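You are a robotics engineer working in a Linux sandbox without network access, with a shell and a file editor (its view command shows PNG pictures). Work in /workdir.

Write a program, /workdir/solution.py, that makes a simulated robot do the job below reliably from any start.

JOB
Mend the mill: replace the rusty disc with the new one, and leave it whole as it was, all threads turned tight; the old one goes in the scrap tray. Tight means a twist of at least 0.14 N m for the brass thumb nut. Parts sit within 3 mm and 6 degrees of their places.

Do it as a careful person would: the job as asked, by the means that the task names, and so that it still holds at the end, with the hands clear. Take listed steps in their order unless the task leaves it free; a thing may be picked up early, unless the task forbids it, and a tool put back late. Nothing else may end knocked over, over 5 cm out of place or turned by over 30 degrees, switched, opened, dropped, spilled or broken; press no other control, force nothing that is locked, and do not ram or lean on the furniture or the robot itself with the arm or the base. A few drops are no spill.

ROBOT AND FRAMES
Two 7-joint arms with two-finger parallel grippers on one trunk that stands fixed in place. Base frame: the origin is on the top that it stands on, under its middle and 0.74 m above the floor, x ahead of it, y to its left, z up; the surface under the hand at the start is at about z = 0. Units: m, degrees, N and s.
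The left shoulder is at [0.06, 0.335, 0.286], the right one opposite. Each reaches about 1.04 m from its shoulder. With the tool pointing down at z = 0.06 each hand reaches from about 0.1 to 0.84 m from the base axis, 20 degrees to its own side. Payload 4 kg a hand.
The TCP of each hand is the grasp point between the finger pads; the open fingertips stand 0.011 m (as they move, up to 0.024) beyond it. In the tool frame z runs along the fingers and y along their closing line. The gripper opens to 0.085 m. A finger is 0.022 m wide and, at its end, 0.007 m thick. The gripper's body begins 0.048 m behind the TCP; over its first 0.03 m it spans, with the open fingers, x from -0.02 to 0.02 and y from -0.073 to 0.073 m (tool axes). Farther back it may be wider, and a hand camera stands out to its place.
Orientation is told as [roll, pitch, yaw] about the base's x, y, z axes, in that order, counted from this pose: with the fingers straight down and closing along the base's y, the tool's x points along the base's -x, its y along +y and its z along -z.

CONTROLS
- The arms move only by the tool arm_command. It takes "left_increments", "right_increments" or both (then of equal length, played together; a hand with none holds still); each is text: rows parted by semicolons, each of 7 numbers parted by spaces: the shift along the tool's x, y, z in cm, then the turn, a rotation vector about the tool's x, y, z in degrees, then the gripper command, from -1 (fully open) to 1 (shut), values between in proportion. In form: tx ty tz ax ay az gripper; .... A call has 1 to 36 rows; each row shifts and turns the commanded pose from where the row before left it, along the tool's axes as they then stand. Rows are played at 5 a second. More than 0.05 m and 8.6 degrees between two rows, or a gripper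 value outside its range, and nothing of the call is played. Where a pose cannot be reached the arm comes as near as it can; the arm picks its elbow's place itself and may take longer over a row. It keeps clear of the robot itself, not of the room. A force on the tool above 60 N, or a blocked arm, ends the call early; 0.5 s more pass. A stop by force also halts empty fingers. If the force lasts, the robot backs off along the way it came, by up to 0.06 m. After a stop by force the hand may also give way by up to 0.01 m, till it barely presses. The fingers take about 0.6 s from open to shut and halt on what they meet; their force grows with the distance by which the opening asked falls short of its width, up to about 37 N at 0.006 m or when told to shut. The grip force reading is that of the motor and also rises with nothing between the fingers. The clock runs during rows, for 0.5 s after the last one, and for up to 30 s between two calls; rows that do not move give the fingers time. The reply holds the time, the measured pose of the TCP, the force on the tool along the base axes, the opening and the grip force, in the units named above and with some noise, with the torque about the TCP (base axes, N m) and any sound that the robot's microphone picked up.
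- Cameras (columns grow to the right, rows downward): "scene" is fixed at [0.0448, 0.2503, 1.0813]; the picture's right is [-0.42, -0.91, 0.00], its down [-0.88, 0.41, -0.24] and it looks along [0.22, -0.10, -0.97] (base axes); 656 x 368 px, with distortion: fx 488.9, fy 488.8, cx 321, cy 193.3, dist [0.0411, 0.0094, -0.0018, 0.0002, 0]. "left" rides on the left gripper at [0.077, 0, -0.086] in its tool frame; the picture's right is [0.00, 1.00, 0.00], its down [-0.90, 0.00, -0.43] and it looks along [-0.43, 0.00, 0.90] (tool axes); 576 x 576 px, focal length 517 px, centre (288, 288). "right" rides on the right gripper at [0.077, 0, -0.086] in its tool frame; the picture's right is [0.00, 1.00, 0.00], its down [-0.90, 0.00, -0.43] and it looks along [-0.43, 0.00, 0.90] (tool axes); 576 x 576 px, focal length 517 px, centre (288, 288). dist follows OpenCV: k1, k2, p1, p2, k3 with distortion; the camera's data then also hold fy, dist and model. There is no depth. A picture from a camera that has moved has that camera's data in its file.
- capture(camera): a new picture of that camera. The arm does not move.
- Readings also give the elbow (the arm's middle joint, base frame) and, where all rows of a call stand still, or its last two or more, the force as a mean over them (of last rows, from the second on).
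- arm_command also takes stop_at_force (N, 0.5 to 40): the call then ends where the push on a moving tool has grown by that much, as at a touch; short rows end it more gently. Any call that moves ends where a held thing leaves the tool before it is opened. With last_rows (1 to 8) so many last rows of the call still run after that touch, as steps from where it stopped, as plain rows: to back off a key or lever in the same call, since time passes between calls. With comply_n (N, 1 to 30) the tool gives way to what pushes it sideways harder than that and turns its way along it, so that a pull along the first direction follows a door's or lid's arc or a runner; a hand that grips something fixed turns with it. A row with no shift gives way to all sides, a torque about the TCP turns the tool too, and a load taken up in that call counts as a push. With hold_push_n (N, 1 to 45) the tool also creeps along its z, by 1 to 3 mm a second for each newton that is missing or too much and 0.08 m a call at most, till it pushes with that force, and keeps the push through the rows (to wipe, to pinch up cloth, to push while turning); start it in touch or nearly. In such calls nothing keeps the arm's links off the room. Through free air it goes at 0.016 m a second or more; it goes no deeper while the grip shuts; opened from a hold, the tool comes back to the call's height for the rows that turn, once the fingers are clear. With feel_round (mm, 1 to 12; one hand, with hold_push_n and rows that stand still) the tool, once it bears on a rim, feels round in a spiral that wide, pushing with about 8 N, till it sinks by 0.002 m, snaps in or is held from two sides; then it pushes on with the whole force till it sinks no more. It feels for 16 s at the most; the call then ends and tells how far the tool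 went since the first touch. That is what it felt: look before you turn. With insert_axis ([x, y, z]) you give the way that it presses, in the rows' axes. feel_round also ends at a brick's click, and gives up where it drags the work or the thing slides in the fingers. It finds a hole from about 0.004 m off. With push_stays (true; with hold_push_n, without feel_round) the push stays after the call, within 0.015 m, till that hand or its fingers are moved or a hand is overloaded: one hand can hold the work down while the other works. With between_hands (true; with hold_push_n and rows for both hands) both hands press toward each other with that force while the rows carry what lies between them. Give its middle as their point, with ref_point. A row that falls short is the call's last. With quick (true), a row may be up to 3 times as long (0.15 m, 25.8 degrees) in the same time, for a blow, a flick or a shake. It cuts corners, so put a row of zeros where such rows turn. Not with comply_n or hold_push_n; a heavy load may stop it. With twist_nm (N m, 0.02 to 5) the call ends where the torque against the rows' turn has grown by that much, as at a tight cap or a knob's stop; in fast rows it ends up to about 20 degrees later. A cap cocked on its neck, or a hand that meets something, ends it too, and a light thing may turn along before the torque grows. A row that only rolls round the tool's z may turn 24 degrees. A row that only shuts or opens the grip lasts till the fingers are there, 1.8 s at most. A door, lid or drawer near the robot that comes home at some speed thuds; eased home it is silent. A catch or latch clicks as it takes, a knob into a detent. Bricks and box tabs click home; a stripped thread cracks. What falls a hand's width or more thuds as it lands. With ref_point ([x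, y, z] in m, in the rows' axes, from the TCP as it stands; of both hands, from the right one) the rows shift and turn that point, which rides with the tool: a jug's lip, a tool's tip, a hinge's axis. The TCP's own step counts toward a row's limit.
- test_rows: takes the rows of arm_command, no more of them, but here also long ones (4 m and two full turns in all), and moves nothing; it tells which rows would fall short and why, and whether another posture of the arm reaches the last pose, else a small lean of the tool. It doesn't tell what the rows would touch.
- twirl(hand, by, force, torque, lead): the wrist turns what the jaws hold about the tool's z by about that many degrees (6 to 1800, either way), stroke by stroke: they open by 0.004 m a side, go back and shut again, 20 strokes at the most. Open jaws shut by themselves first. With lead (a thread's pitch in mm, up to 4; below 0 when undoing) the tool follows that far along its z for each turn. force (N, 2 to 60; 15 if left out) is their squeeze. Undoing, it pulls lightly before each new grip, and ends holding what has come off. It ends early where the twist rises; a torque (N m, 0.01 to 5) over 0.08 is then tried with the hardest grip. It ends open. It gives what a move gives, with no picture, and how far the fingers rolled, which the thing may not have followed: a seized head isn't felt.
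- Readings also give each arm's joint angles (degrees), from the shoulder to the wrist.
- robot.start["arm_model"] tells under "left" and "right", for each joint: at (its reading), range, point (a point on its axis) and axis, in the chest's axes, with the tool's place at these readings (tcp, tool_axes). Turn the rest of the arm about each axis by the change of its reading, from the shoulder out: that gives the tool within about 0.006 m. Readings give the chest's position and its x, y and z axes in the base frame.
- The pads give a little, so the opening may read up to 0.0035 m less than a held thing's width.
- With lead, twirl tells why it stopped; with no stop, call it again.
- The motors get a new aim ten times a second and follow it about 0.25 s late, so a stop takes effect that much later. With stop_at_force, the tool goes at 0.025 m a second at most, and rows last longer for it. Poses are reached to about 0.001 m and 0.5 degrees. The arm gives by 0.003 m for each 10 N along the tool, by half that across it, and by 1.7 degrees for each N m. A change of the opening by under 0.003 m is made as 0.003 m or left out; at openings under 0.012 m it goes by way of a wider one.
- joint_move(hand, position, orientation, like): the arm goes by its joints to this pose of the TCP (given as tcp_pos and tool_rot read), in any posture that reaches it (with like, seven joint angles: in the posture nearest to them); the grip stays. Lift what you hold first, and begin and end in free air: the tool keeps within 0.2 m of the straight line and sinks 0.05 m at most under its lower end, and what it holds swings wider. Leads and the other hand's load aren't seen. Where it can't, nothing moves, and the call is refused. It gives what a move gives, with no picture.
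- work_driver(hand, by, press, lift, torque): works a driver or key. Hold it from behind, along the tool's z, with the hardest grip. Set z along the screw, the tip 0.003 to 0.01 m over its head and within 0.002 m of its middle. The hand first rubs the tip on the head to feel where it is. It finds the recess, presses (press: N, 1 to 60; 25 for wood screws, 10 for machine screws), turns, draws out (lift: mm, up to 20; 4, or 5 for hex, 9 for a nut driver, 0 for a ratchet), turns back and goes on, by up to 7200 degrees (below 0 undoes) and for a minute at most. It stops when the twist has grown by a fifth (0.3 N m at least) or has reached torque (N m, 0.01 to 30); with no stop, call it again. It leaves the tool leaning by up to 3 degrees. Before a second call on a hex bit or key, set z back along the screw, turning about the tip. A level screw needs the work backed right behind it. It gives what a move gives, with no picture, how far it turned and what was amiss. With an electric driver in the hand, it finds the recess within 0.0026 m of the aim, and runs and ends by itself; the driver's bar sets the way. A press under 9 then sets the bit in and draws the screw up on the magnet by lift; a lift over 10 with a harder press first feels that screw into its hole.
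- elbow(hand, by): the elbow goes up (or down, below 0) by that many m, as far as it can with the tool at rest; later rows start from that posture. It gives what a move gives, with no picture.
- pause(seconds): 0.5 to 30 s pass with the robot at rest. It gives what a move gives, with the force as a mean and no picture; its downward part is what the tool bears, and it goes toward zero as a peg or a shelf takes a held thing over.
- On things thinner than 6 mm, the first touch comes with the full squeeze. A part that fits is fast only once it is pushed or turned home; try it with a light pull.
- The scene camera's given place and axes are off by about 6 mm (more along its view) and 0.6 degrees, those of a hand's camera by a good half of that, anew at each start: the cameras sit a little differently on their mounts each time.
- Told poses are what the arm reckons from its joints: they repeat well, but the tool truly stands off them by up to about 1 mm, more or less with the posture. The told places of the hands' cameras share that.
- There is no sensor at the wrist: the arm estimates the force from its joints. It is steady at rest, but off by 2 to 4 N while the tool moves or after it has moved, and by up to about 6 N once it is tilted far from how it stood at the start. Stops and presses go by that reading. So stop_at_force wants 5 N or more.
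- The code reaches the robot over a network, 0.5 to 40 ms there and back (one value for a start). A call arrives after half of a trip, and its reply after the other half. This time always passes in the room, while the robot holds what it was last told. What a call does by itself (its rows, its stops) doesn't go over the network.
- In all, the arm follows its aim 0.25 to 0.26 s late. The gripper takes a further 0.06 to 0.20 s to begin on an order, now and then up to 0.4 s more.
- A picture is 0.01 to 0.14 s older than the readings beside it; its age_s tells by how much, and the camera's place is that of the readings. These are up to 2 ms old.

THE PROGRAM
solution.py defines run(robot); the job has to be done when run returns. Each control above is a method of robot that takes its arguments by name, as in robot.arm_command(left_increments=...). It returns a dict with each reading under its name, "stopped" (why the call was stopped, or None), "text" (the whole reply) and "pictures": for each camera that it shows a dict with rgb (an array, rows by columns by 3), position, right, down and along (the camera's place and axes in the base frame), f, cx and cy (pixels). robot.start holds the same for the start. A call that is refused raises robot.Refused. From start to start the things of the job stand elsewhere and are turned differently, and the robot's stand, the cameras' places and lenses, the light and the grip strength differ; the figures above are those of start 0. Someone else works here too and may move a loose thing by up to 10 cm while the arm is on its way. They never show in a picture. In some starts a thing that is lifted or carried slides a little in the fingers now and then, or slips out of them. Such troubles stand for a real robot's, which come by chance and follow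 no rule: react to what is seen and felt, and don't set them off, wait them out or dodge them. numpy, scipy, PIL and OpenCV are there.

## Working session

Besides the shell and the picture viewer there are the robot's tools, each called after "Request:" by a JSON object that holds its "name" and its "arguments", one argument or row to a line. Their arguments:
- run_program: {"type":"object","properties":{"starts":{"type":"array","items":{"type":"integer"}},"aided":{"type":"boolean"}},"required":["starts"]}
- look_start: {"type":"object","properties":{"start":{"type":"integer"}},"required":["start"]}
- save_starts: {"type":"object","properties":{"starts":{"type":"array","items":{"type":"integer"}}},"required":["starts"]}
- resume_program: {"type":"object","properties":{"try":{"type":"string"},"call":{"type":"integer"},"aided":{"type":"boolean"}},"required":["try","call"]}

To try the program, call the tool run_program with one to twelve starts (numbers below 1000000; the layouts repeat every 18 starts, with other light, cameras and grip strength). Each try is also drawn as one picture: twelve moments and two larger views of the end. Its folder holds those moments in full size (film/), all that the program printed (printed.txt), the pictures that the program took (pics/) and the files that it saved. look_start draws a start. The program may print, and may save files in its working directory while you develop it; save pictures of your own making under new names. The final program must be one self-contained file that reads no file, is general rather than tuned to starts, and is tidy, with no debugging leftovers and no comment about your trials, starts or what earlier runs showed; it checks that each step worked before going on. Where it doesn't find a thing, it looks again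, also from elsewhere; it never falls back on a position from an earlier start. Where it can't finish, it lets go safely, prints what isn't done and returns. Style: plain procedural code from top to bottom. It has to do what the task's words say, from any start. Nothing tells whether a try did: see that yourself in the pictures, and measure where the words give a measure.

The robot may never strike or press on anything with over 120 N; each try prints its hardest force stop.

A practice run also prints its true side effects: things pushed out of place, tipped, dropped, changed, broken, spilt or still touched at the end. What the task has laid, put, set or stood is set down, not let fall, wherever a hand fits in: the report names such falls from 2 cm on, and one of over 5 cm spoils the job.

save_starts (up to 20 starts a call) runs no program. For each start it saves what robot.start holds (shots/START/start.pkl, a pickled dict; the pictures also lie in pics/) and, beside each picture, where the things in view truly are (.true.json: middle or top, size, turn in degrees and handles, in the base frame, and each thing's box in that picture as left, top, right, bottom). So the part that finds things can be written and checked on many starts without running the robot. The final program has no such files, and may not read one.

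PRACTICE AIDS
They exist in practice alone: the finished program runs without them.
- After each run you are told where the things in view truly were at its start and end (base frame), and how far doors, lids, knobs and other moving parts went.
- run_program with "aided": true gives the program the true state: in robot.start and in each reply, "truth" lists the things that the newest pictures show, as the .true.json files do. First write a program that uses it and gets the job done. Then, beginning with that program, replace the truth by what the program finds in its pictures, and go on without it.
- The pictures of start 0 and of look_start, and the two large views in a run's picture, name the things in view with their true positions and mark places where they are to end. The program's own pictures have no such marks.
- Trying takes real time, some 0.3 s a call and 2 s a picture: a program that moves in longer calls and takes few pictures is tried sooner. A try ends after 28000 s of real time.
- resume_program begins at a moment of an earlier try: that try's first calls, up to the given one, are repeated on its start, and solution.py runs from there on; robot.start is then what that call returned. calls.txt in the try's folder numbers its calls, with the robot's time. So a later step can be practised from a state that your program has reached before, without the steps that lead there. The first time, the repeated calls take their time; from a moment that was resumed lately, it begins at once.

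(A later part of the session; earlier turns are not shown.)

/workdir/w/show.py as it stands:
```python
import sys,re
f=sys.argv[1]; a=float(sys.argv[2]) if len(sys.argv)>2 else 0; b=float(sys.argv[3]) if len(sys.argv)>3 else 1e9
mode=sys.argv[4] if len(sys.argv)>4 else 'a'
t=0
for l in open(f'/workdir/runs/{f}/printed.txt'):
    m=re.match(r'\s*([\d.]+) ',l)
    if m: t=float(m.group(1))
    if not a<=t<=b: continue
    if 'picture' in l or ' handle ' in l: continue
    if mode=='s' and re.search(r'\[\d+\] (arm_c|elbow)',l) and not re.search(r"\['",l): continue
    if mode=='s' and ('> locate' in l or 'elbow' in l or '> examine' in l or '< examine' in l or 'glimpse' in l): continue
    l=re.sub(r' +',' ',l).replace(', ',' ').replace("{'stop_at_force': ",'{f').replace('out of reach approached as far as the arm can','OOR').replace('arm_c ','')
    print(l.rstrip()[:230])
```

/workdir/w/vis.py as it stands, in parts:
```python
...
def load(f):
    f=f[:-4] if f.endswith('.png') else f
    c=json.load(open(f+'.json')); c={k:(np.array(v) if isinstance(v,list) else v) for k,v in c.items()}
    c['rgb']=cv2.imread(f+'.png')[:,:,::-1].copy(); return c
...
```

```bash
cd /workdir && python3 w/show.py 019_start0 0 2000 s | head -150
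```

```text
 0.0 > survey []
 0.0 - find [[view] mill [0.5 0.05] 0.6] = [(268.4 224.8 0.0 y0.0 t0.0) 0.906] TRUE c(274 275 59) y-95.0 t0 z[0.0 0.118] 1.7s
 0.0 - find [[view] new disc [0.5 0.05] 0.6] = [(352.0 -0.1 0.0 y0.0 t0.0) 0.81] TRUE c(348 4 25) y13.0 t0 z[0.0 0.05] 1.7s
 0.0 - find [[view] tray [0.5 0.05] 0.6] = [(315.3 -180.2 0.0 y-179.8 t0.0) 0.929] TRUE c(310 -180 11) y-90.0 t0 z[0.0 0.022]
 0.0 - find [[view] rest [0.5 0.05] 0.6] = [None 0] TRUE c(320 495 30) y-90.0 t0 z[0.0 0.06]
 0.0 > park [right [0.34 0.3 0. ]]
 21.3 - find [[view] rest [0.5 0.05] 0.6] = [None 0] TRUE c(320 495 30) y-90.0 t0 z[0.0 0.06]
 21.3 - find [[view] rest [0.5 0.05] 0.6] = [(322.8 493.7 0.0 y-90.2 t0.0) 0.653] TRUE c(320 495 30) y-90.0 t0 z[0.0 0.06]
 21.3 - find [[view] rest [0.5 0.05] 0.6] = [(319.9 491.5 0.0 y-90.4 t0.0) 0.713] TRUE c(320 495 30) y-90.0 t0 z[0.0 0.06]
 40.4 - calibrate [[view view view view view view] arr(11200 4 4)] = True [ 1.75 1.61 -3.17] [-0.18 -0.21 -0.21] 3.5s
 40.4 - find [[view view view view view view] mill [0.268 0.225 0. ] 0.15] = [(264.9 230.6 0.0 y0.0 t0.0) 0.987] TRUE c(274 275 59) y-95.0 t0 z[0.0 0.118] 1.8s
 50.0 > bring [nut table]
 50.0 > pick_up [nut table]
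 50.0 > unscrew []
 50.0 > reach_for [left nut (0.0 -0.0 29.0 y-53.4 t180.0)]
 56.3 - track [view mill 0.45] = True (265.0 230.7 0.0 y-95.7 t0.0) q 0.99 TRUE c(274 275 59) y-95.0 t0 z[0.0 0.118]
 56.3 - track [view nut 0.25] = True (265.0 230.7 106.8 y-95.7 t0.0) q 0.74 TRUE c(265 231 116) y-95.0 t0 z[0.107 0.125]
 60.6 - track [view nut 0.25] = True (265.6 231.3 105.9 y-95.7 t0.0) q 0.54 s0.72 TRUE c(265 231 116) y-95.0 t0 z[0.107 0.125]
 62.0 - track [view mill 0.45] = True (264.9 230.7 0.0 y-95.7 t0.0) q 0.95 TRUE c(274 275 59) y-95.0 t0 z[0.0 0.118]
 62.0 - track [view nut 0.25] = True (264.8 230.7 106.6 y-95.7 t0.0) q 0.67 s0.67 TRUE c(265 231 116) y-95.0 t0 z[0.107 0.125]
 80.5 - track [view mill 0.45] = True (264.1 230.6 0.0 y-95.7 t0.0) q 0.98 TRUE c(274 275 59) y-96.0 t0 z[0.0 0.118]
 80.5 - track [view nut 0.25] = True (264.1 230.7 107.3 y-95.7 t0.0) q 0.54 s0.54 TRUE c(265 230 116) y140.0 t0 z[0.107 0.125]
 98.2 - track [view mill 0.45] = True (264.7 230.9 0.0 y-95.7 t0.0) q 0.95 TRUE c(274 275 59) y-96.0 t0 z[0.0 0.118]
 98.2 - track [view nut 0.25] = True (265.3 231.1 107.9 y-95.7 t0.0) q 0.54 s0.74 TRUE c(265 231 117) y22.0 t0 z[0.108 0.126]
 115.8 - track [view mill 0.45] = True (264.5 230.8 0.0 y-95.7 t0.0) q 0.98 TRUE c(274 275 59) y-96.0 t0 z[0.0 0.118]
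 115.8 - track [view nut 0.25] = True (265.0 231.2 108.7 y-95.7 t0.0) q 0.55 s0.74 TRUE c(265 231 118) y-94.0 t0 z[0.109 0.127]
 133.5 - track [view mill 0.45] = True (264.4 230.7 0.0 y-95.7 t0.0) q 1.00 TRUE c(274 275 59) y-96.0 t0 z[0.0 0.118]
 133.5 - track [view nut 0.25] = True (264.7 231.0 109.5 y-95.7 t0.0) q 0.59 s0.68 TRUE c(265 231 119) y150.0 t0 z[0.11 0.128]
 151.5 - track [view mill 0.45] = True (264.4 230.7 0.0 y-95.7 t0.0) q 1.00 TRUE c(274 275 59) y-96.0 t0 z[0.0 0.118]
 151.5 - track [view nut 0.25] = True (264.9 231.2 110.2 y-95.7 t0.0) q 0.58 s0.74 TRUE c(265 231 120) y34.0 t0 z[0.111 0.129]
 169.4 - track [view mill 0.45] = True (264.4 230.8 0.0 y-95.7 t0.0) q 1.00 TRUE c(274 275 59) y-96.0 t0 z[0.0 0.118]
 169.4 - track [view nut 0.25] = True (265.1 231.4 110.8 y-95.7 t0.0) q 0.55 s0.86 TRUE c(265 231 121) y-82.0 t0 z[0.112 0.13]
 187.1 - track [view mill 0.45] = True (264.5 230.6 0.0 y-95.7 t0.0) q 1.00 TRUE c(274 275 59) y-96.0 t0 z[0.0 0.118]
 187.1 - track [view nut 0.25] = True (265.2 231.2 111.4 y-95.7 t0.0) q 0.55 s0.78 TRUE c(265 231 122) y163.0 t0 z[0.113 0.131]
 197.7 [84] l 10 {f6} [264.5 229.9 141.5] [0.0 0.1 -84.9] F [-3.2 0.1 -0.6] w 0.029 q [54 5 31 138 -4 36 -114] e [91 297 704] ['stopped in row 4 (left hand): the force on the tool changed by as much as was asked; the commanded pos
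 206.5 - track [view mill 0.45] = True (263.8 230.8 0.0 y-95.7 t0.0) q 0.97 TRUE c(274 275 59) y-96.0 t0 z[0.0 0.118]
 206.5 - track [view nut 0.25] = True (264.3 231.2 112.7 y-95.7 t0.0) q 0.63 s0.82 TRUE c(264 230 122) y47.0 t0 z[0.113 0.131]
 218.5 - measure_load [view nut] = None (264.6 231.9 121.9 y148.5 t0.9) held(0.3 0.3 30.0 y-53.9 t179.3) q 0.52 s0.57 TRUE c(264 232 132) y-69.0 t0 z[0.123 0.141]
 218.5 - track [view mill] = True (264.4 230.9 0.0 y-95.7 t0.0) q 0.87 TRUE c(274 275 59) y-96.0 t0 z[0.0 0.118]
 218.5 < unscrew = left 6.2s
 218.5 < pick_up = table 6.2s
 218.5 > set_down [table]
 222.8 - measure_load [view nut] = None (264.1 231.8 162.9 y148.5 t0.9) held(0.1 0.4 29.5 y-53.9 t179.3) q 0.73 TRUE c(264 232 173) y-69.0 t0 z[0.163 0.182]
 228.0 - measure_load [view nut] = None (178.7 21.3 163.1 y-30.1 t0.9) held(0.2 0.6 29.5 y-54.0 t178.7) q 0.71 TRUE c(180 21 173) y112.0 t1 z[0.163 0.182]
 237.5 [101] l 4 {f6} [180.4 20.7 29.0] [-0.4 1.0 95.9] F [-2.1 1.8 1.5] w 0.029 q [69 33 0 129 -1 16 16] e [146 117 638] ['stopped in row 4 (left hand): the force on the tool changed by as much as was asked; the commanded pose no
 242.4 - track [view nut] = True (180.1 20.1 0.0 y-30.0 t0.0) q 0.72 TRUE c(181 20 9) y112.0 t0 z[0.0 0.018]
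 242.4 > bring [crank rest]
 284.0 - find [[view view view] rest [0.32 0.491 0. ] 0.15] = [(319.7 495.1 0.0 y-90.2 t0.0) 0.779] TRUE c(320 495 30) y-90.0 t0 z[0.0 0.06]
 284.0 > pick_up [crank rest]
 284.0 > plan_move [crank rest]
 284.0 < plan_move = [left (-0.0 0.0 54.7 y180.0 t180.0) rest]
 284.0 > reach_for [left crank (-0.0 0.0 54.7 y180.0 t180.0)]
 292.0 - track [view mill 0.45] = True (264.4 230.5 0.0 y-95.7 t0.0) q 0.91 TRUE c(274 275 59) y-96.0 t0 z[0.0 0.118]
 292.0 - track [view crank 0.25] = True (264.4 231.8 54.8 y-95.8 t1.9) q 0.73 TRUE c(263 218 98) y-96.0 t3 z[0.052 0.144]
 296.1 - track [view crank 0.25] = True (264.6 232.0 54.6 y-95.9 t2.5) q 0.82 TRUE c(263 218 98) y-96.0 t3 z[0.052 0.144]
 298.3 < pick_up = rest
 298.3 > set_down [rest]
 303.2 - measure_load [view crank] = None (264.1 231.8 130.8 y-95.6 t2.4) held(-0.0 -0.0 55.2 y179.8 t179.9) q 0.77 TRUE c(263 217 174) y-96.0 t3 z[0.128 0.22]
 306.2 - measure_load [view crank] = None (318.6 495.2 130.2 y-150.3 t0.5) held(-0.6 -0.2 55.4 y-179.8 t179.7) q 0.62 s0.86 TRUE c(308 489 174) y-150.0 t1 z[0.13 0.218]
 306.2 - track [view rest 0.45] = True (320.0 494.8 0.0 y-90.2 t0.0) q 0.97 TRUE c(320 495 30) y-90.0 t0 z[0.0 0.06]
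 315.4 [155] l 19 {f6} [320.4 495.2 69.3] [0.3 -0.3 -150.1] F [-3.7 0.1 0.8] w 0.0248 q [-21 25 14 130 -15 25 19] e [229 402 664] ['stopped in row 19 (left hand): the force on the tool changed by as much as was asked; the commande
 320.4 - track [view rest 0.45] = True (319.5 495.1 0.0 y-90.2 t0.0) q 0.66 s0.62 TRUE c(320 495 30) y-90.0 t0 z[0.0 0.06]
 320.4 - track [view crank] = True (320.9 495.6 15.1 y-150.2 t1.5) q 0.87 TRUE c(309 489 58) y-150.0 t2 z[0.012 0.103]
 320.4 > bring [old disc tray]
 320.4 > park [left [0.264 0.231 0. ]]
 351.8 - calibrate [[view view view view view view] arr(11200 4 4)] = True [ 0.84 -0.47 -6.56] [ 0.44 0.18 -0.13] 2.6s
 351.8 - find [[view view view view view view] mill [0.264 0.231 0. ] 0.15] = [(263.3 230.7 0.0 y0.0 t0.0) 0.99] TRUE c(274 275 59) y-96.0 t0 z[0.0 0.118] 1.7s
 367.9 - find [[view view view] tray [ 0.315 -0.18 0. ] 0.15] = [(308.7 -180.0 0.0 y-89.8 t0.0) 0.703] TRUE c(310 -180 11) y-90.0 t0 z[0.0 0.022]
 367.9 > pick_up [old disc tray]
 367.9 > plan_move [old disc tray]
 367.9 < plan_move = [right (9.7 0.0 44.0 y180.0 t135.0) tray]
 367.9 > reach_for [right old disc (9.7 0.0 44.0 y180.0 t135.0)]
 388.1 - track [view mill 0.45] = True (263.7 230.9 0.0 y-95.5 t0.0) q 0.98 TRUE c(274 275 59) y-96.0 t0 z[0.0 0.118]
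 393.4 < pick_up = tray
 393.4 > set_down [tray]
 399.9 - measure_load [view old disc] = None (262.9 231.5 129.3 y-95.7 t0.3) held(-22.8 -1.0 37.6 y-179.5 t135.0) q 0.88 TRUE c(264 231 154) y-97.0 t0 z[0.129 0.179]
 405.3 - measure_load [view old disc] = None (309.6 -180.1 138.1 y-59.8 t0.2) held(-22.4 -0.5 38.1 y-179.5 t135.2) q 0.89 TRUE c(310 -180 163) y-61.0 t0 z[0.138 0.188]
 414.4 [206] r 11 {f6} [314.7 -189.4 47.4] [0.3 44.9 -59.3] F [4.2 -0.7 1.5] w 0.0178 q [-5 46 3 122 133 -54 -8] e [364 -361 574] ['stopped in row 11 (right hand): the force on the tool changed by as much as was asked; the command
 419.3 - track [view tray 0.45] = True (309.0 -179.5 0.0 y-89.9 t0.0) q 0.53 s0.59 TRUE c(310 -180 11) y-90.0 t0 z[0.0 0.022]
 419.3 - track [view old disc] = True (308.2 -180.1 4.0 y-59.9 t0.0) q 0.85 TRUE c(310 -181 29) y-61.0 t0 z[0.004 0.054]
 419.3 > bring [new disc mill]
 433.5 [217] r 15 [351.7 -0.3 159.3] [0.0 0.2 166.2] F [1.5 0.7 0.1] w 0.0851 q [88 83 120 102 104 -117 -175] e [83 88 330] ['right hand OOR: row 9 (row 9: joint 6 7 at its end (1 is at the sh']
 433.5 > recover [new disc the right hand was held up on its way]
Trying again: the right hand was held up on its way.
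 437.5 [219] r 14 {f10} [351.5 -3.3 196.5] [-0.1 0.1 166.1] F [1.8 0.5 -0.2] w 0.0423 q [88 78 120 99 108 -117 -175] e [82 82 366] ['right hand OOR: row 9 (row 9: joint 6 7 at its end (1 is at the sh']
 444.3 [227] r 12 [350.6 -3.2 196.0] [-0.5 0.2 166.5] F [1.7 -0.1 -0.7] w 0.0851 q [89 78 120 99 108 -117 -175] e [81 83 366] ['right hand OOR: row 1 (row 1: joint 6 7 at its end (1 is at the sh']
 444.3 > recover [new disc the right hand was held up on its way]
Trying again: the right hand was held up on its way.
 452.3 [236] r 12 [350.5 -3.0 197.2] [-0.5 0.2 166.5] F [1.8 -0.1 -0.9] w 0.0851 q [89 78 120 99 108 -117 -175] e [80 82 367] ['right hand OOR: row 1 (row 1: joint 6 7 at its end (1 is at the sh']
 452.3 > recover [new disc the right hand was held up on its way]
Trying again: the right hand was held up on its way.
 460.7 [245] r 12 [349.3 -2.7 198.1] [-0.5 0.2 166.5] F [2.2 1.3 -0.5] w 0.0851 q [89 78 121 99 108 -117 -175] e [80 81 367] ['right hand OOR: row 1 (row 1: joint 6 7 at its end (1 is at the sh']
 460.7 > recover [new disc the right hand was held up on its way]
Trying again: the right hand was held up on its way.
 468.7 [254] r 12 [349.3 -2.7 198.0] [-0.5 0.2 166.5] F [2.3 1.3 -0.5] w 0.0847 q [89 78 121 99 108 -117 -175] e [80 81 367] ['right hand OOR: row 1 (row 1: joint 6 7 at its end (1 is at the sh']
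 468.7 > recover [new disc the right hand was held up on its way]
Trying again: the right hand was held up on its way.
 476.7 [263] r 12 [348.9 -2.4 199.0] [-0.5 0.2 166.5] F [1.7 -0.7 0.6] w 0.0851 q [89 77 121 99 108 -117 -175] e [79 81 369] ['right hand OOR: row 1 (row 1: joint 6 7 at its end (1 is at the sh']
 476.7 > recover [new disc the right hand was held up on its way]
Trying again: the right hand was held up on its way.
 484.7 [272] r 12 [347.4 -1.9 200.1] [-0.9 0.2 166.5] F [1.8 0.1 0.1] w 0.0851 q [89 77 121 100 108 -117 -175] e [77 82 369] ['right hand OOR: row 1 (row 1: joint 6 7 at its end (1 is at the sh']
 484.7 > recover [new disc the right hand was held up on its way]
Trying again: the right hand was held up on its way.
 492.7 [281] r 12 [347.5 -1.9 200.0] [-0.9 0.2 166.4] F [2.0 0.3 0.1] w 0.0851 q [89 77 121 100 108 -117 -175] e [77 82 369] ['right hand OOR: row 1 (row 1: joint 6 7 at its end (1 is at the sh']
 492.7 > recover [new disc the right hand was held up on its way]
Trying again: the right hand was held up on its way.
 500.7 [290] r 12 [346.9 -0.7 200.9] [-0.9 0.2 166.5] F [1.0 0.7 0.3] w 0.0851 q [89 77 121 99 108 -117 -175] e [77 81 371] ['right hand OOR: row 1 (row 1: joint 6 7 at its end (1 is at the sh']
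 500.7 > recover [new disc the right hand was held up on its way]
Trying again: the right hand was held up on its way.
 508.7 [299] r 12 [346.9 -0.8 201.7] [-1.4 0.3 166.5] F [2.2 0.4 -1.0] w 0.0851 q [89 77 121 100 108 -117 -175] e [76 81 373] ['right hand OOR: row 1 (row 1: joint 6 7 at its end (1 is at the sh']
 508.7 > recover [new disc the right hand was held up on its way]
Trying again: the right hand was held up on its way.
Not finished: the new disc could not be put on the mill.
```

```bash
cd /workdir && python3 w/show.py 019_start0 365 440 a | cut -c1-200; python3 - <<'E'
import pickle
s=pickle.load(open('/workdir/shots/0/start.pkl','rb'))
print(s['arm_model'])
E
```

```text
 367.9 [181] r 15 [316.3 -180.7 166.6] [-0.3 0.0 101.5] F [2.1 0.3 -0.9] w 0.0851 q [57 10 32 126 -7 44 -99] e [109 -265 699]
 367.9 - find [[view view view] tray [ 0.315 -0.18 0. ] 0.15] = [(308.7 -180.0 0.0 y-89.8 t0.0) 0.703] TRUE c(310 -180 11) y-90.0 t0 z[0.0 0.022]
 367.9 < examine = True 6.0s
 367.9 > locate [old disc]
 367.9 > pick_up [old disc tray]
 367.9 > plan_move [old disc tray]
 367.9 < plan_move = [right (9.7 0.0 44.0 y180.0 t135.0) tray]
 367.9 > reach_for [right old disc (9.7 0.0 44.0 y180.0 t135.0)]
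 370.8 [184] r 4 {f10} [316.0 -180.5 176.9] [-0.4 0.0 101.6] F [2.7 0.5 -0.5] w 0.0851 q [58 9 32 125 -6 46 -100] e [103 -272 701]
 376.6 [185] r 26 [256.9 164.5 176.6] [0.4 44.8 -95.0] F [2.2 0.0 0.2] w 0.0851 q [17 37 -56 124 -44 -15 77] e [305 -260 620]
 380.8 [186] elbow r 1 {'by': 0.2} [257.0 164.3 176.3] [0.3 44.8 -95.1] F [1.4 -0.2 1.6] w 0.0851 q [42 26 -19 125 44 -15 -19] e [198 -210 665] ['right hand OOR: row 1']
 381.7 [187] elbow r 1 {'by': 0.2} [257.1 164.3 176.2] [0.3 44.8 -95.1] F [1.5 -0.2 1.8] w 0.0851 q [42 26 -19 125 44 -15 -19] e [198 -210 665] ['right hand OOR: row 1']
 382.5 [188] elbow r 1 {'by': 0.2} [257.0 164.3 176.2] [0.3 44.8 -95.1] F [1.6 -0.3 1.5] w 0.0851 q [42 26 -19 125 44 -15 -19] e [198 -210 665] ['right hand OOR: row 1']
 383.3 [189] elbow r 1 {'by': 0.2} [257.1 164.3 176.2] [0.3 44.8 -95.1] F [1.3 -0.2 1.6] w 0.0851 q [42 26 -19 125 44 -15 -19] e [198 -210 665] ['right hand OOR: row 1']
 384.1 [190] elbow r 1 {'by': 0.2} [257.0 164.3 176.2] [0.3 44.8 -95.1] F [1.8 -0.2 1.7] w 0.0851 q [42 26 -19 125 44 -15 -19] e [198 -210 665] ['right hand OOR: row 1']
 385.0 [191] elbow r 1 {'by': 0.2} [257.0 164.3 176.2] [0.3 44.8 -95.1] F [1.7 -0.1 1.7] w 0.0851 q [42 26 -19 125 44 -15 -19] e [198 -210 665] ['right hand OOR: row 1']
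 386.1 [192] r 1 [257.1 164.3 176.2] [0.3 44.8 -95.1] F [1.6 -0.3 1.8] w 0.0423 q [42 26 -19 125 44 -15 -19] e [198 -210 665]
 388.1 [193] r 7 {f10} [257.2 164.7 149.3] [0.3 44.8 -95.1] F [1.7 -1.0 0.9] w 0.0423 q [47 29 -13 127 38 -20 -13] e [203 -182 652]
 388.1 - track [view mill 0.45] = True (263.7 230.9 0.0 y-95.5 t0.0) q 0.98 TRUE c(274 275 59) y-96.0 t0 z[0.0 0.118]
 392.3 [195] r 18 {f10} [263.4 220.9 92.8] [0.3 44.8 -95.1] F [1.6 -1.6 0.7] w 0.0423 q [55 40 -7 119 31 -24 -8] e [217 -107 606]
 393.4 [196] r 1 [263.5 220.8 92.9] [0.3 44.8 -95.1] F [1.7 -1.6 1.1] w 0.0178 q [55 40 -7 119 31 -24 -8] e [217 -107 606]
 393.4 < pick_up = tray
 393.4 > locate [tray]
 393.4 > set_down [tray]
 397.4 [197] r 17 {f10} [262.7 220.9 172.1] [0.3 44.8 -95.1] F [2.2 -0.2 -0.6] w 0.0178 q [45 31 -21 116 38 -9 -15] e [215 -179 646]
 399.0 [198] elbow r 1 {'by': 0.2} [262.9 221.0 172.1] [0.3 44.8 -95.1] F [2.1 0.2 0.5] w 0.0178 q [57 29 -5 116 59 -15 -39] e [177 -160 652] ['right hand OOR: row 1']
 399.9 [199] r 2 [262.8 221.1 172.0] [0.3 44.8 -95.1] F [2.3 0.1 0.4] w 0.0178 q [57 29 -5 116 59 -15 -39] e [177 -160 652]
 399.9 - measure_load [view old disc] = None (262.9 231.5 129.3 y-95.7 t0.3) held(-22.8 -1.0 37.6 y-179.5 t135.0) q 0.88 TRUE c(264 231 154) y-97.0 t0 z[0.129 0.179]
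 401.2 [201] r 3 {f10} [262.8 220.8 180.1] [0.3 44.8 -95.1] F [1.9 0.1 -1.0] w 0.0178 q [55 28 -8 116 61 -13 -42] e [179 -168 656]
 405.3 [202] r 18 [315.4 -189.4 180.9] [0.4 44.8 -59.2] F [2.7 -1.8 -0.5] w 0.0178 q [-2 27 6 118 142 -71 -25] e [251 -345 660]
 405.3 - measure_load [view old disc] = None (309.6 -180.1 138.1 y-59.8 t0.2) held(-22.4 -0.5 38.1 y-179.5 t135.2) q 0.89 TRUE c(310 -180 163) y-61.0 t0 z[0.138 0.188]
 410.7 [204] r 24 {f10} [316.1 -189.5 69.1] [0.4 44.8 -59.2] F [3.2 -0.3 -0.1] w 0.0178 q [-4 43 4 121 135 -56 -11] e [347 -359 592]
 411.7 [205] r 2 [315.4 -189.1 70.1] [0.4 44.8 -59.2] F [3.5 -0.4 -0.1] w 0.0178 q [-4 43 4 122 135 -56 -11] e [346 -358 593]
 414.4 [206] r 11 {f6} [314.7 -189.4 47.4] [0.3 44.9 -59.3] F [4.2 -0.7 1.5] w 0.0178 q [-5 46 3 122 133 -54 -8] e [364 -361 574] ['stopped in row 11 (right hand): the force on the tool changed by as 
 415.3 [207] r 1 [314.6 -189.4 47.3] [0.3 44.9 -59.3] F [3.8 -0.6 0.8] w 0.042 q [-5 46 3 122 133 -54 -8] e [364 -361 574]
 419.3 [208] r 17 {f10} [343.1 -238.4 103.7] [0.3 44.9 -59.2] F [3.5 -0.8 0.1] w 0.042 q [-8 40 8 114 142 -67 -15] e [328 -374 607]
 419.3 - track [view tray 0.45] = True (309.0 -179.5 0.0 y-89.9 t0.0) q 0.53 s0.59 TRUE c(310 -180 11) y-90.0 t0 z[0.0 0.022]
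 419.3 - track [view old disc] = True (308.2 -180.1 4.0 y-59.9 t0.0) q 0.85 TRUE c(310 -181 29) y-61.0 t0 z[0.004 0.054]
 419.3 > locate [mill]
 419.3 > locate [tray]
 419.3 > locate [old disc]
 419.3 > bring [new disc mill]
 419.3 > locate [mill]
 419.3 > locate [mill]
 419.3 > locate [new disc]
 419.3 > examine [new disc]
 421.2 [210] r 1 [343.0 -238.3 103.5] [0.3 44.9 -59.3] F [3.7 -1.0 -0.1] w 0.0851 q [-8 40 8 114 142 -67 -15] e [328 -373 607]
 423.9 [211] r 11 [351.6 0.4 159.5] [0.0 -0.2 -20.7] F [1.3 -0.2 -0.2] w 0.0851 q [60 27 16 101 170 -53 -60] e [161 -164 659]
 427.6 [213] r 15 [351.7 -0.2 159.8] [-0.2 0.0 -131.0] F [0.8 0.6 -0.7] w 0.0851 q [83 34 53 101 147 -60 -148] e [96 -88 628]
 429.3 [214] elbow r 1 {'by': 0.2} [351.8 -0.0 159.8] [-0.2 0.0 -130.9] F [1.4 -0.1 -0.7] w 0.0851 q [66 28 26 101 164 -54 -164] e [144 -147 655] ['right hand OOR: row 1']
 430.7 [215] elbow r 1 {'by': 0.2} [351.7 -0.1 159.7] [-0.2 0.0 -130.9] F [1.9 -0.7 -0.4] w 0.0851 q [54 27 8 100 174 -52 -174] e [176 -177 660] ['right hand OOR: row 1']
 433.5 [217] r 15 [351.7 -0.3 159.3] [0.0 0.2 166.2] F [1.5 0.7 0.1] w 0.0851 q [88 83 120 102 104 -117 -175] e [83 88 330] ['right hand OOR: row 9 (row 9: joint 6 7 at its end (1 is at the sh']
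 433.5 > recover [new disc the right hand was held up on its way]
Trying again: the right hand was held up on its way.
 435.1 [218] r 1 [351.8 -0.6 159.1] [0.0 0.1 166.1] F [1.4 0.7 -0.1] w 0.0423 q [88 83 119 102 104 -117 -175] e [83 88 330]
 437.5 [219] r 14 {f10} [351.5 -3.3 196.5] [-0.1 0.1 166.1] F [1.8 0.5 -0.2] w 0.0423 q [88 78 120 99 108 -117 -175] e [82 82 366] ['right hand OOR: row 9 (row 9: joint 6 7 at its end (1 is at the sh'
 437.5 > locate [mill]
 437.5 > examine [mill]
 437.5 > examine_mill [right]
 438.6 [220] r 1 [351.5 -3.4 196.2] [0.0 0.1 166.5] F [1.5 0.2 -0.3] w 0.0851 q [88 78 120 99 108 -117 -175] e [82 82 366]
 439.4 [221] elbow r 1 {'by': 0.2} [351.5 -3.4 196.2] [0.0 0.1 166.5] F [1.8 0.3 -0.2] w 0.0851 q [88 78 120 99 108 -117 -175] e [82 82 366] ['right hand OOR: row 1']
{'left': {'at': [-2.25, 4.33, 20.49, 97.24, -1.52, 78.69, -156.94], 'range': [[-175.0, 175.0], [-126.0, 126.0], [-175.0, 175.0], [2.0, 145.0], [-175.0, 175.0], [-117.0, 117.0], [-175.0, 175.0]], 'point': [[0.06, 0.33, -0.1283], [0.0598, 0.3354, 0.0], [0.0754, 0.3424, 0.2098], [0.0937, 0.3371, 0.4194], [0.2843, 0.411, 0.3785], [0.38, 0.4514, 0.3577], [0.3801, 0.4514, 0.1903]], 'axis': [[0.0, 0.0, -1.0], [-0.0392, 0.9992, 0.0], [0.0754, 0.003, 0.9972], [-0.3855, 0.9223, 0.0264], [0.9028, 0.3829, -0.1958], [-0.3904, 0.9206, 0.0004], [0.0002, 0.0005, -1.0]], 'slides': [False, False, False, False, False, False, False], 'tcp': [0.3802, 0.4514, 0.0482], 'tool_axes': [[-1.0, 0.0014, -0.0002], [0.0014, 1.0, 0.0005], [0.0002, 0.0005, -1.0]]}, 'right': {'at': [45.18, 19.36, -0.61, 67.63, 0.17, 93.05, 134.39], 'range': [[-175.0, 175.0], [-126.0, 126.0], [-175.0, 175.0], [2.0, 145.0], [-175.0, 175.0], [-117.0, 117.0], [-175.0, 175.0]], 'point': [[0.06, -0.33, -0.1283], [0.0638, -0.3338, 0.0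], [0.1175, -0.2888, 0.1985], [0.1621, -0.2349, 0.397], [0.3028, -0.0814, 0.408], [0.3765, -0.0055, 0.4136], [0.3762, -0.0054, 0.2461]], 'axis': [[0.0, 0.0, 1.0], [-0.7093, 0.7049, 0.0], [-0.2337, -0.2351, -0.9435], [-0.7164, 0.6977, 0.0036], [-0.6969, -0.7152, -0.0525], [-0.7162, 0.6978, 0.0005], [0.0009, 0.0002, 1.0]], 'slides': [False, False, False, False, False, False, False], 'tcp': [0.3761, -0.0054, 0.1041], 'tool_axes': [[-1.0, -0.0024, 0.0009], [-0.0024, 1.0, -0.0002], [-0.0009, -0.0002, -1.0]]}}
```

```bash
cd /workdir && ls w; cat w/t8.py; cat w/lay.py; cat w/off.py
```

```text
a.png
b.png
b1.py
b2.py
b3.py
b4.py
b5.py
b6.py
build.sh
bundle.py
c.png
col.py
dbg.py
e1.py
e10.py
e11.py
e2.py
e3.py
e4.py
e5.py
e6.py
e7.py
e8.py
e9.py
lay.py
lib0.py
lib1.py
m1.py
mont.py
o.png
off.py
s1.py
s2.py
s3.py
sheet.py
sheet0.png
sheet1.png
sheet2.png
show.py
t1.py
t2.py
t3.py
t4.py
t5.py
t6.py
t7.py
t8.py
vis.py
exec(open('/workdir/w/off.py').read())
ims=[]
def show(f,w,mill,extra=()):
    v=V(f,w); d=nudged(mill,[0,0,0.05])
    p,q=refine([v],'old disc',d,[0.0003,0.0003,0.0003,0,0,0])
    print(f[-13:],fmt(p),'%.2f'%q,'colour %.2f'%colour_match(v,'old disc',d[None])[0])
    c=np.int32(project(v,outward(d,np.array([[0,0,0.01]])))[0]); c=np.clip(c,200,376)
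    ims.append(overlay(v,[('old disc',d)])[c[1]-200:c[1]+200,c[0]-200:c[0]+200])
STATE['mount']['left']=pose_of(np.array([0.57,0.41,-7.47])*MM,[0.17,0.35,0.21])
for n in ('189','191','193'): show(f'/workdir/runs/018_start1/pics/{n}_left.png',0.085,standing([0.328,0.1422]))
STATE['mount']['left']=pose_of(np.array([1.64,0.71,2.96])*MM,[-0.08,-0.05,-0.02])
fs=sorted(glob.glob('/workdir/runs/018_start4/pics/*left.png'))
for f in fs:
    c=vis.load(f)
    if abs(c['along'][2])<0.995 and False: pass
for f in sys.argv[1:]: show(f'/workdir/runs/018_start4/pics/{f}_left.png',0.042,standing([0.4958,0.006]))
cv2.imwrite('/workdir/w/o.png',np.vstack([np.hstack(ims[k:k+3]) for k in range(0,len(ims),3)])[...,::-1])
exec(open('/workdir/w/off.py').read())
for s in range(18):
    T=truth_of(s); o='%2d'%s
    for n in ('rusty disc','new disc','scrap tray','crank rest','leaflet'):
        o+=' | '+(('%.3f %.3f y%d'%(*T[n]['centre'][:2],T[n]['yaw'])) if n in T else '-')
    print(o)
print(truth_of(0)['leaflet'])
"""offline harness"""
import sys,json,glob,time,os
sys.path.insert(0,'/workdir/w'); import vis
exec(open('/workdir/w/s1.py').read())
CUR={}
def opening_of(h): return CUR['w']
def tool_pose(h): return CUR['tool']
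def reset():
    STATE['table tint']={}; STATE['mount']={c:np.eye(4) for c in ('scene','left','right')}
reset()
def V(f,w=0.085):
    c=vis.load(f); cam=f.replace('.png','').split('_')[-1]
    if cam!='scene':
        A=np.column_stack([c['right'],c['down'],c['along']]); M=np.array([[0,1,0],[-0.903,0,-0.4296],[-0.4296,0,0.903]]).T
        T=np.eye(4); T[:3,:3]=Rotation.from_matrix(A@M.T).as_matrix(); T[:3,3]=c['position']-T[:3,:3]@[0.077,0,-0.086]
        CUR.update(w=w,tool=T)
    v=make_view(cam,c); v['name']=f; v['tool']=CUR.get('tool'); return v
def overlay(v,things,mask=True):
    im=np.clip(v['image'],0,255).astype(np.uint8).copy()
    if mask: im[v['free']<0.5,2]=np.maximum(im[v['free']<0.5,2],110)
    for name,pose in things:
        if pose is None: continue
        _,px,n,shown,_=(a[0] for a in outline(v,name,pose[None])); o,f=edge_offsets(v,px,n,1.5)
        for u,g in zip(px[shown],(f&(abs(o)<0.9))[shown]): cv2.circle(im,(int(round(u[0])),int(round(u[1]))),1,(0,255,0) if g else (255,0,255),-1)
    return im
def fmt(p): return 'None' if p is None else '(%.1f %.1f %.1f yaw %.1f tilt %.1f)'%(*(p[:3,3]*1000),heading(p[:3,0]),tilt_of(p))
def truth_of(s):
    T={}
    for c in ('scene','left','right'):
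        for t in json.load(open(f'/workdir/shots/{s}/pics/000_{c}.true.json'))['things']:
            if 'centre' in t: T[t['name']]=t
    return T
```

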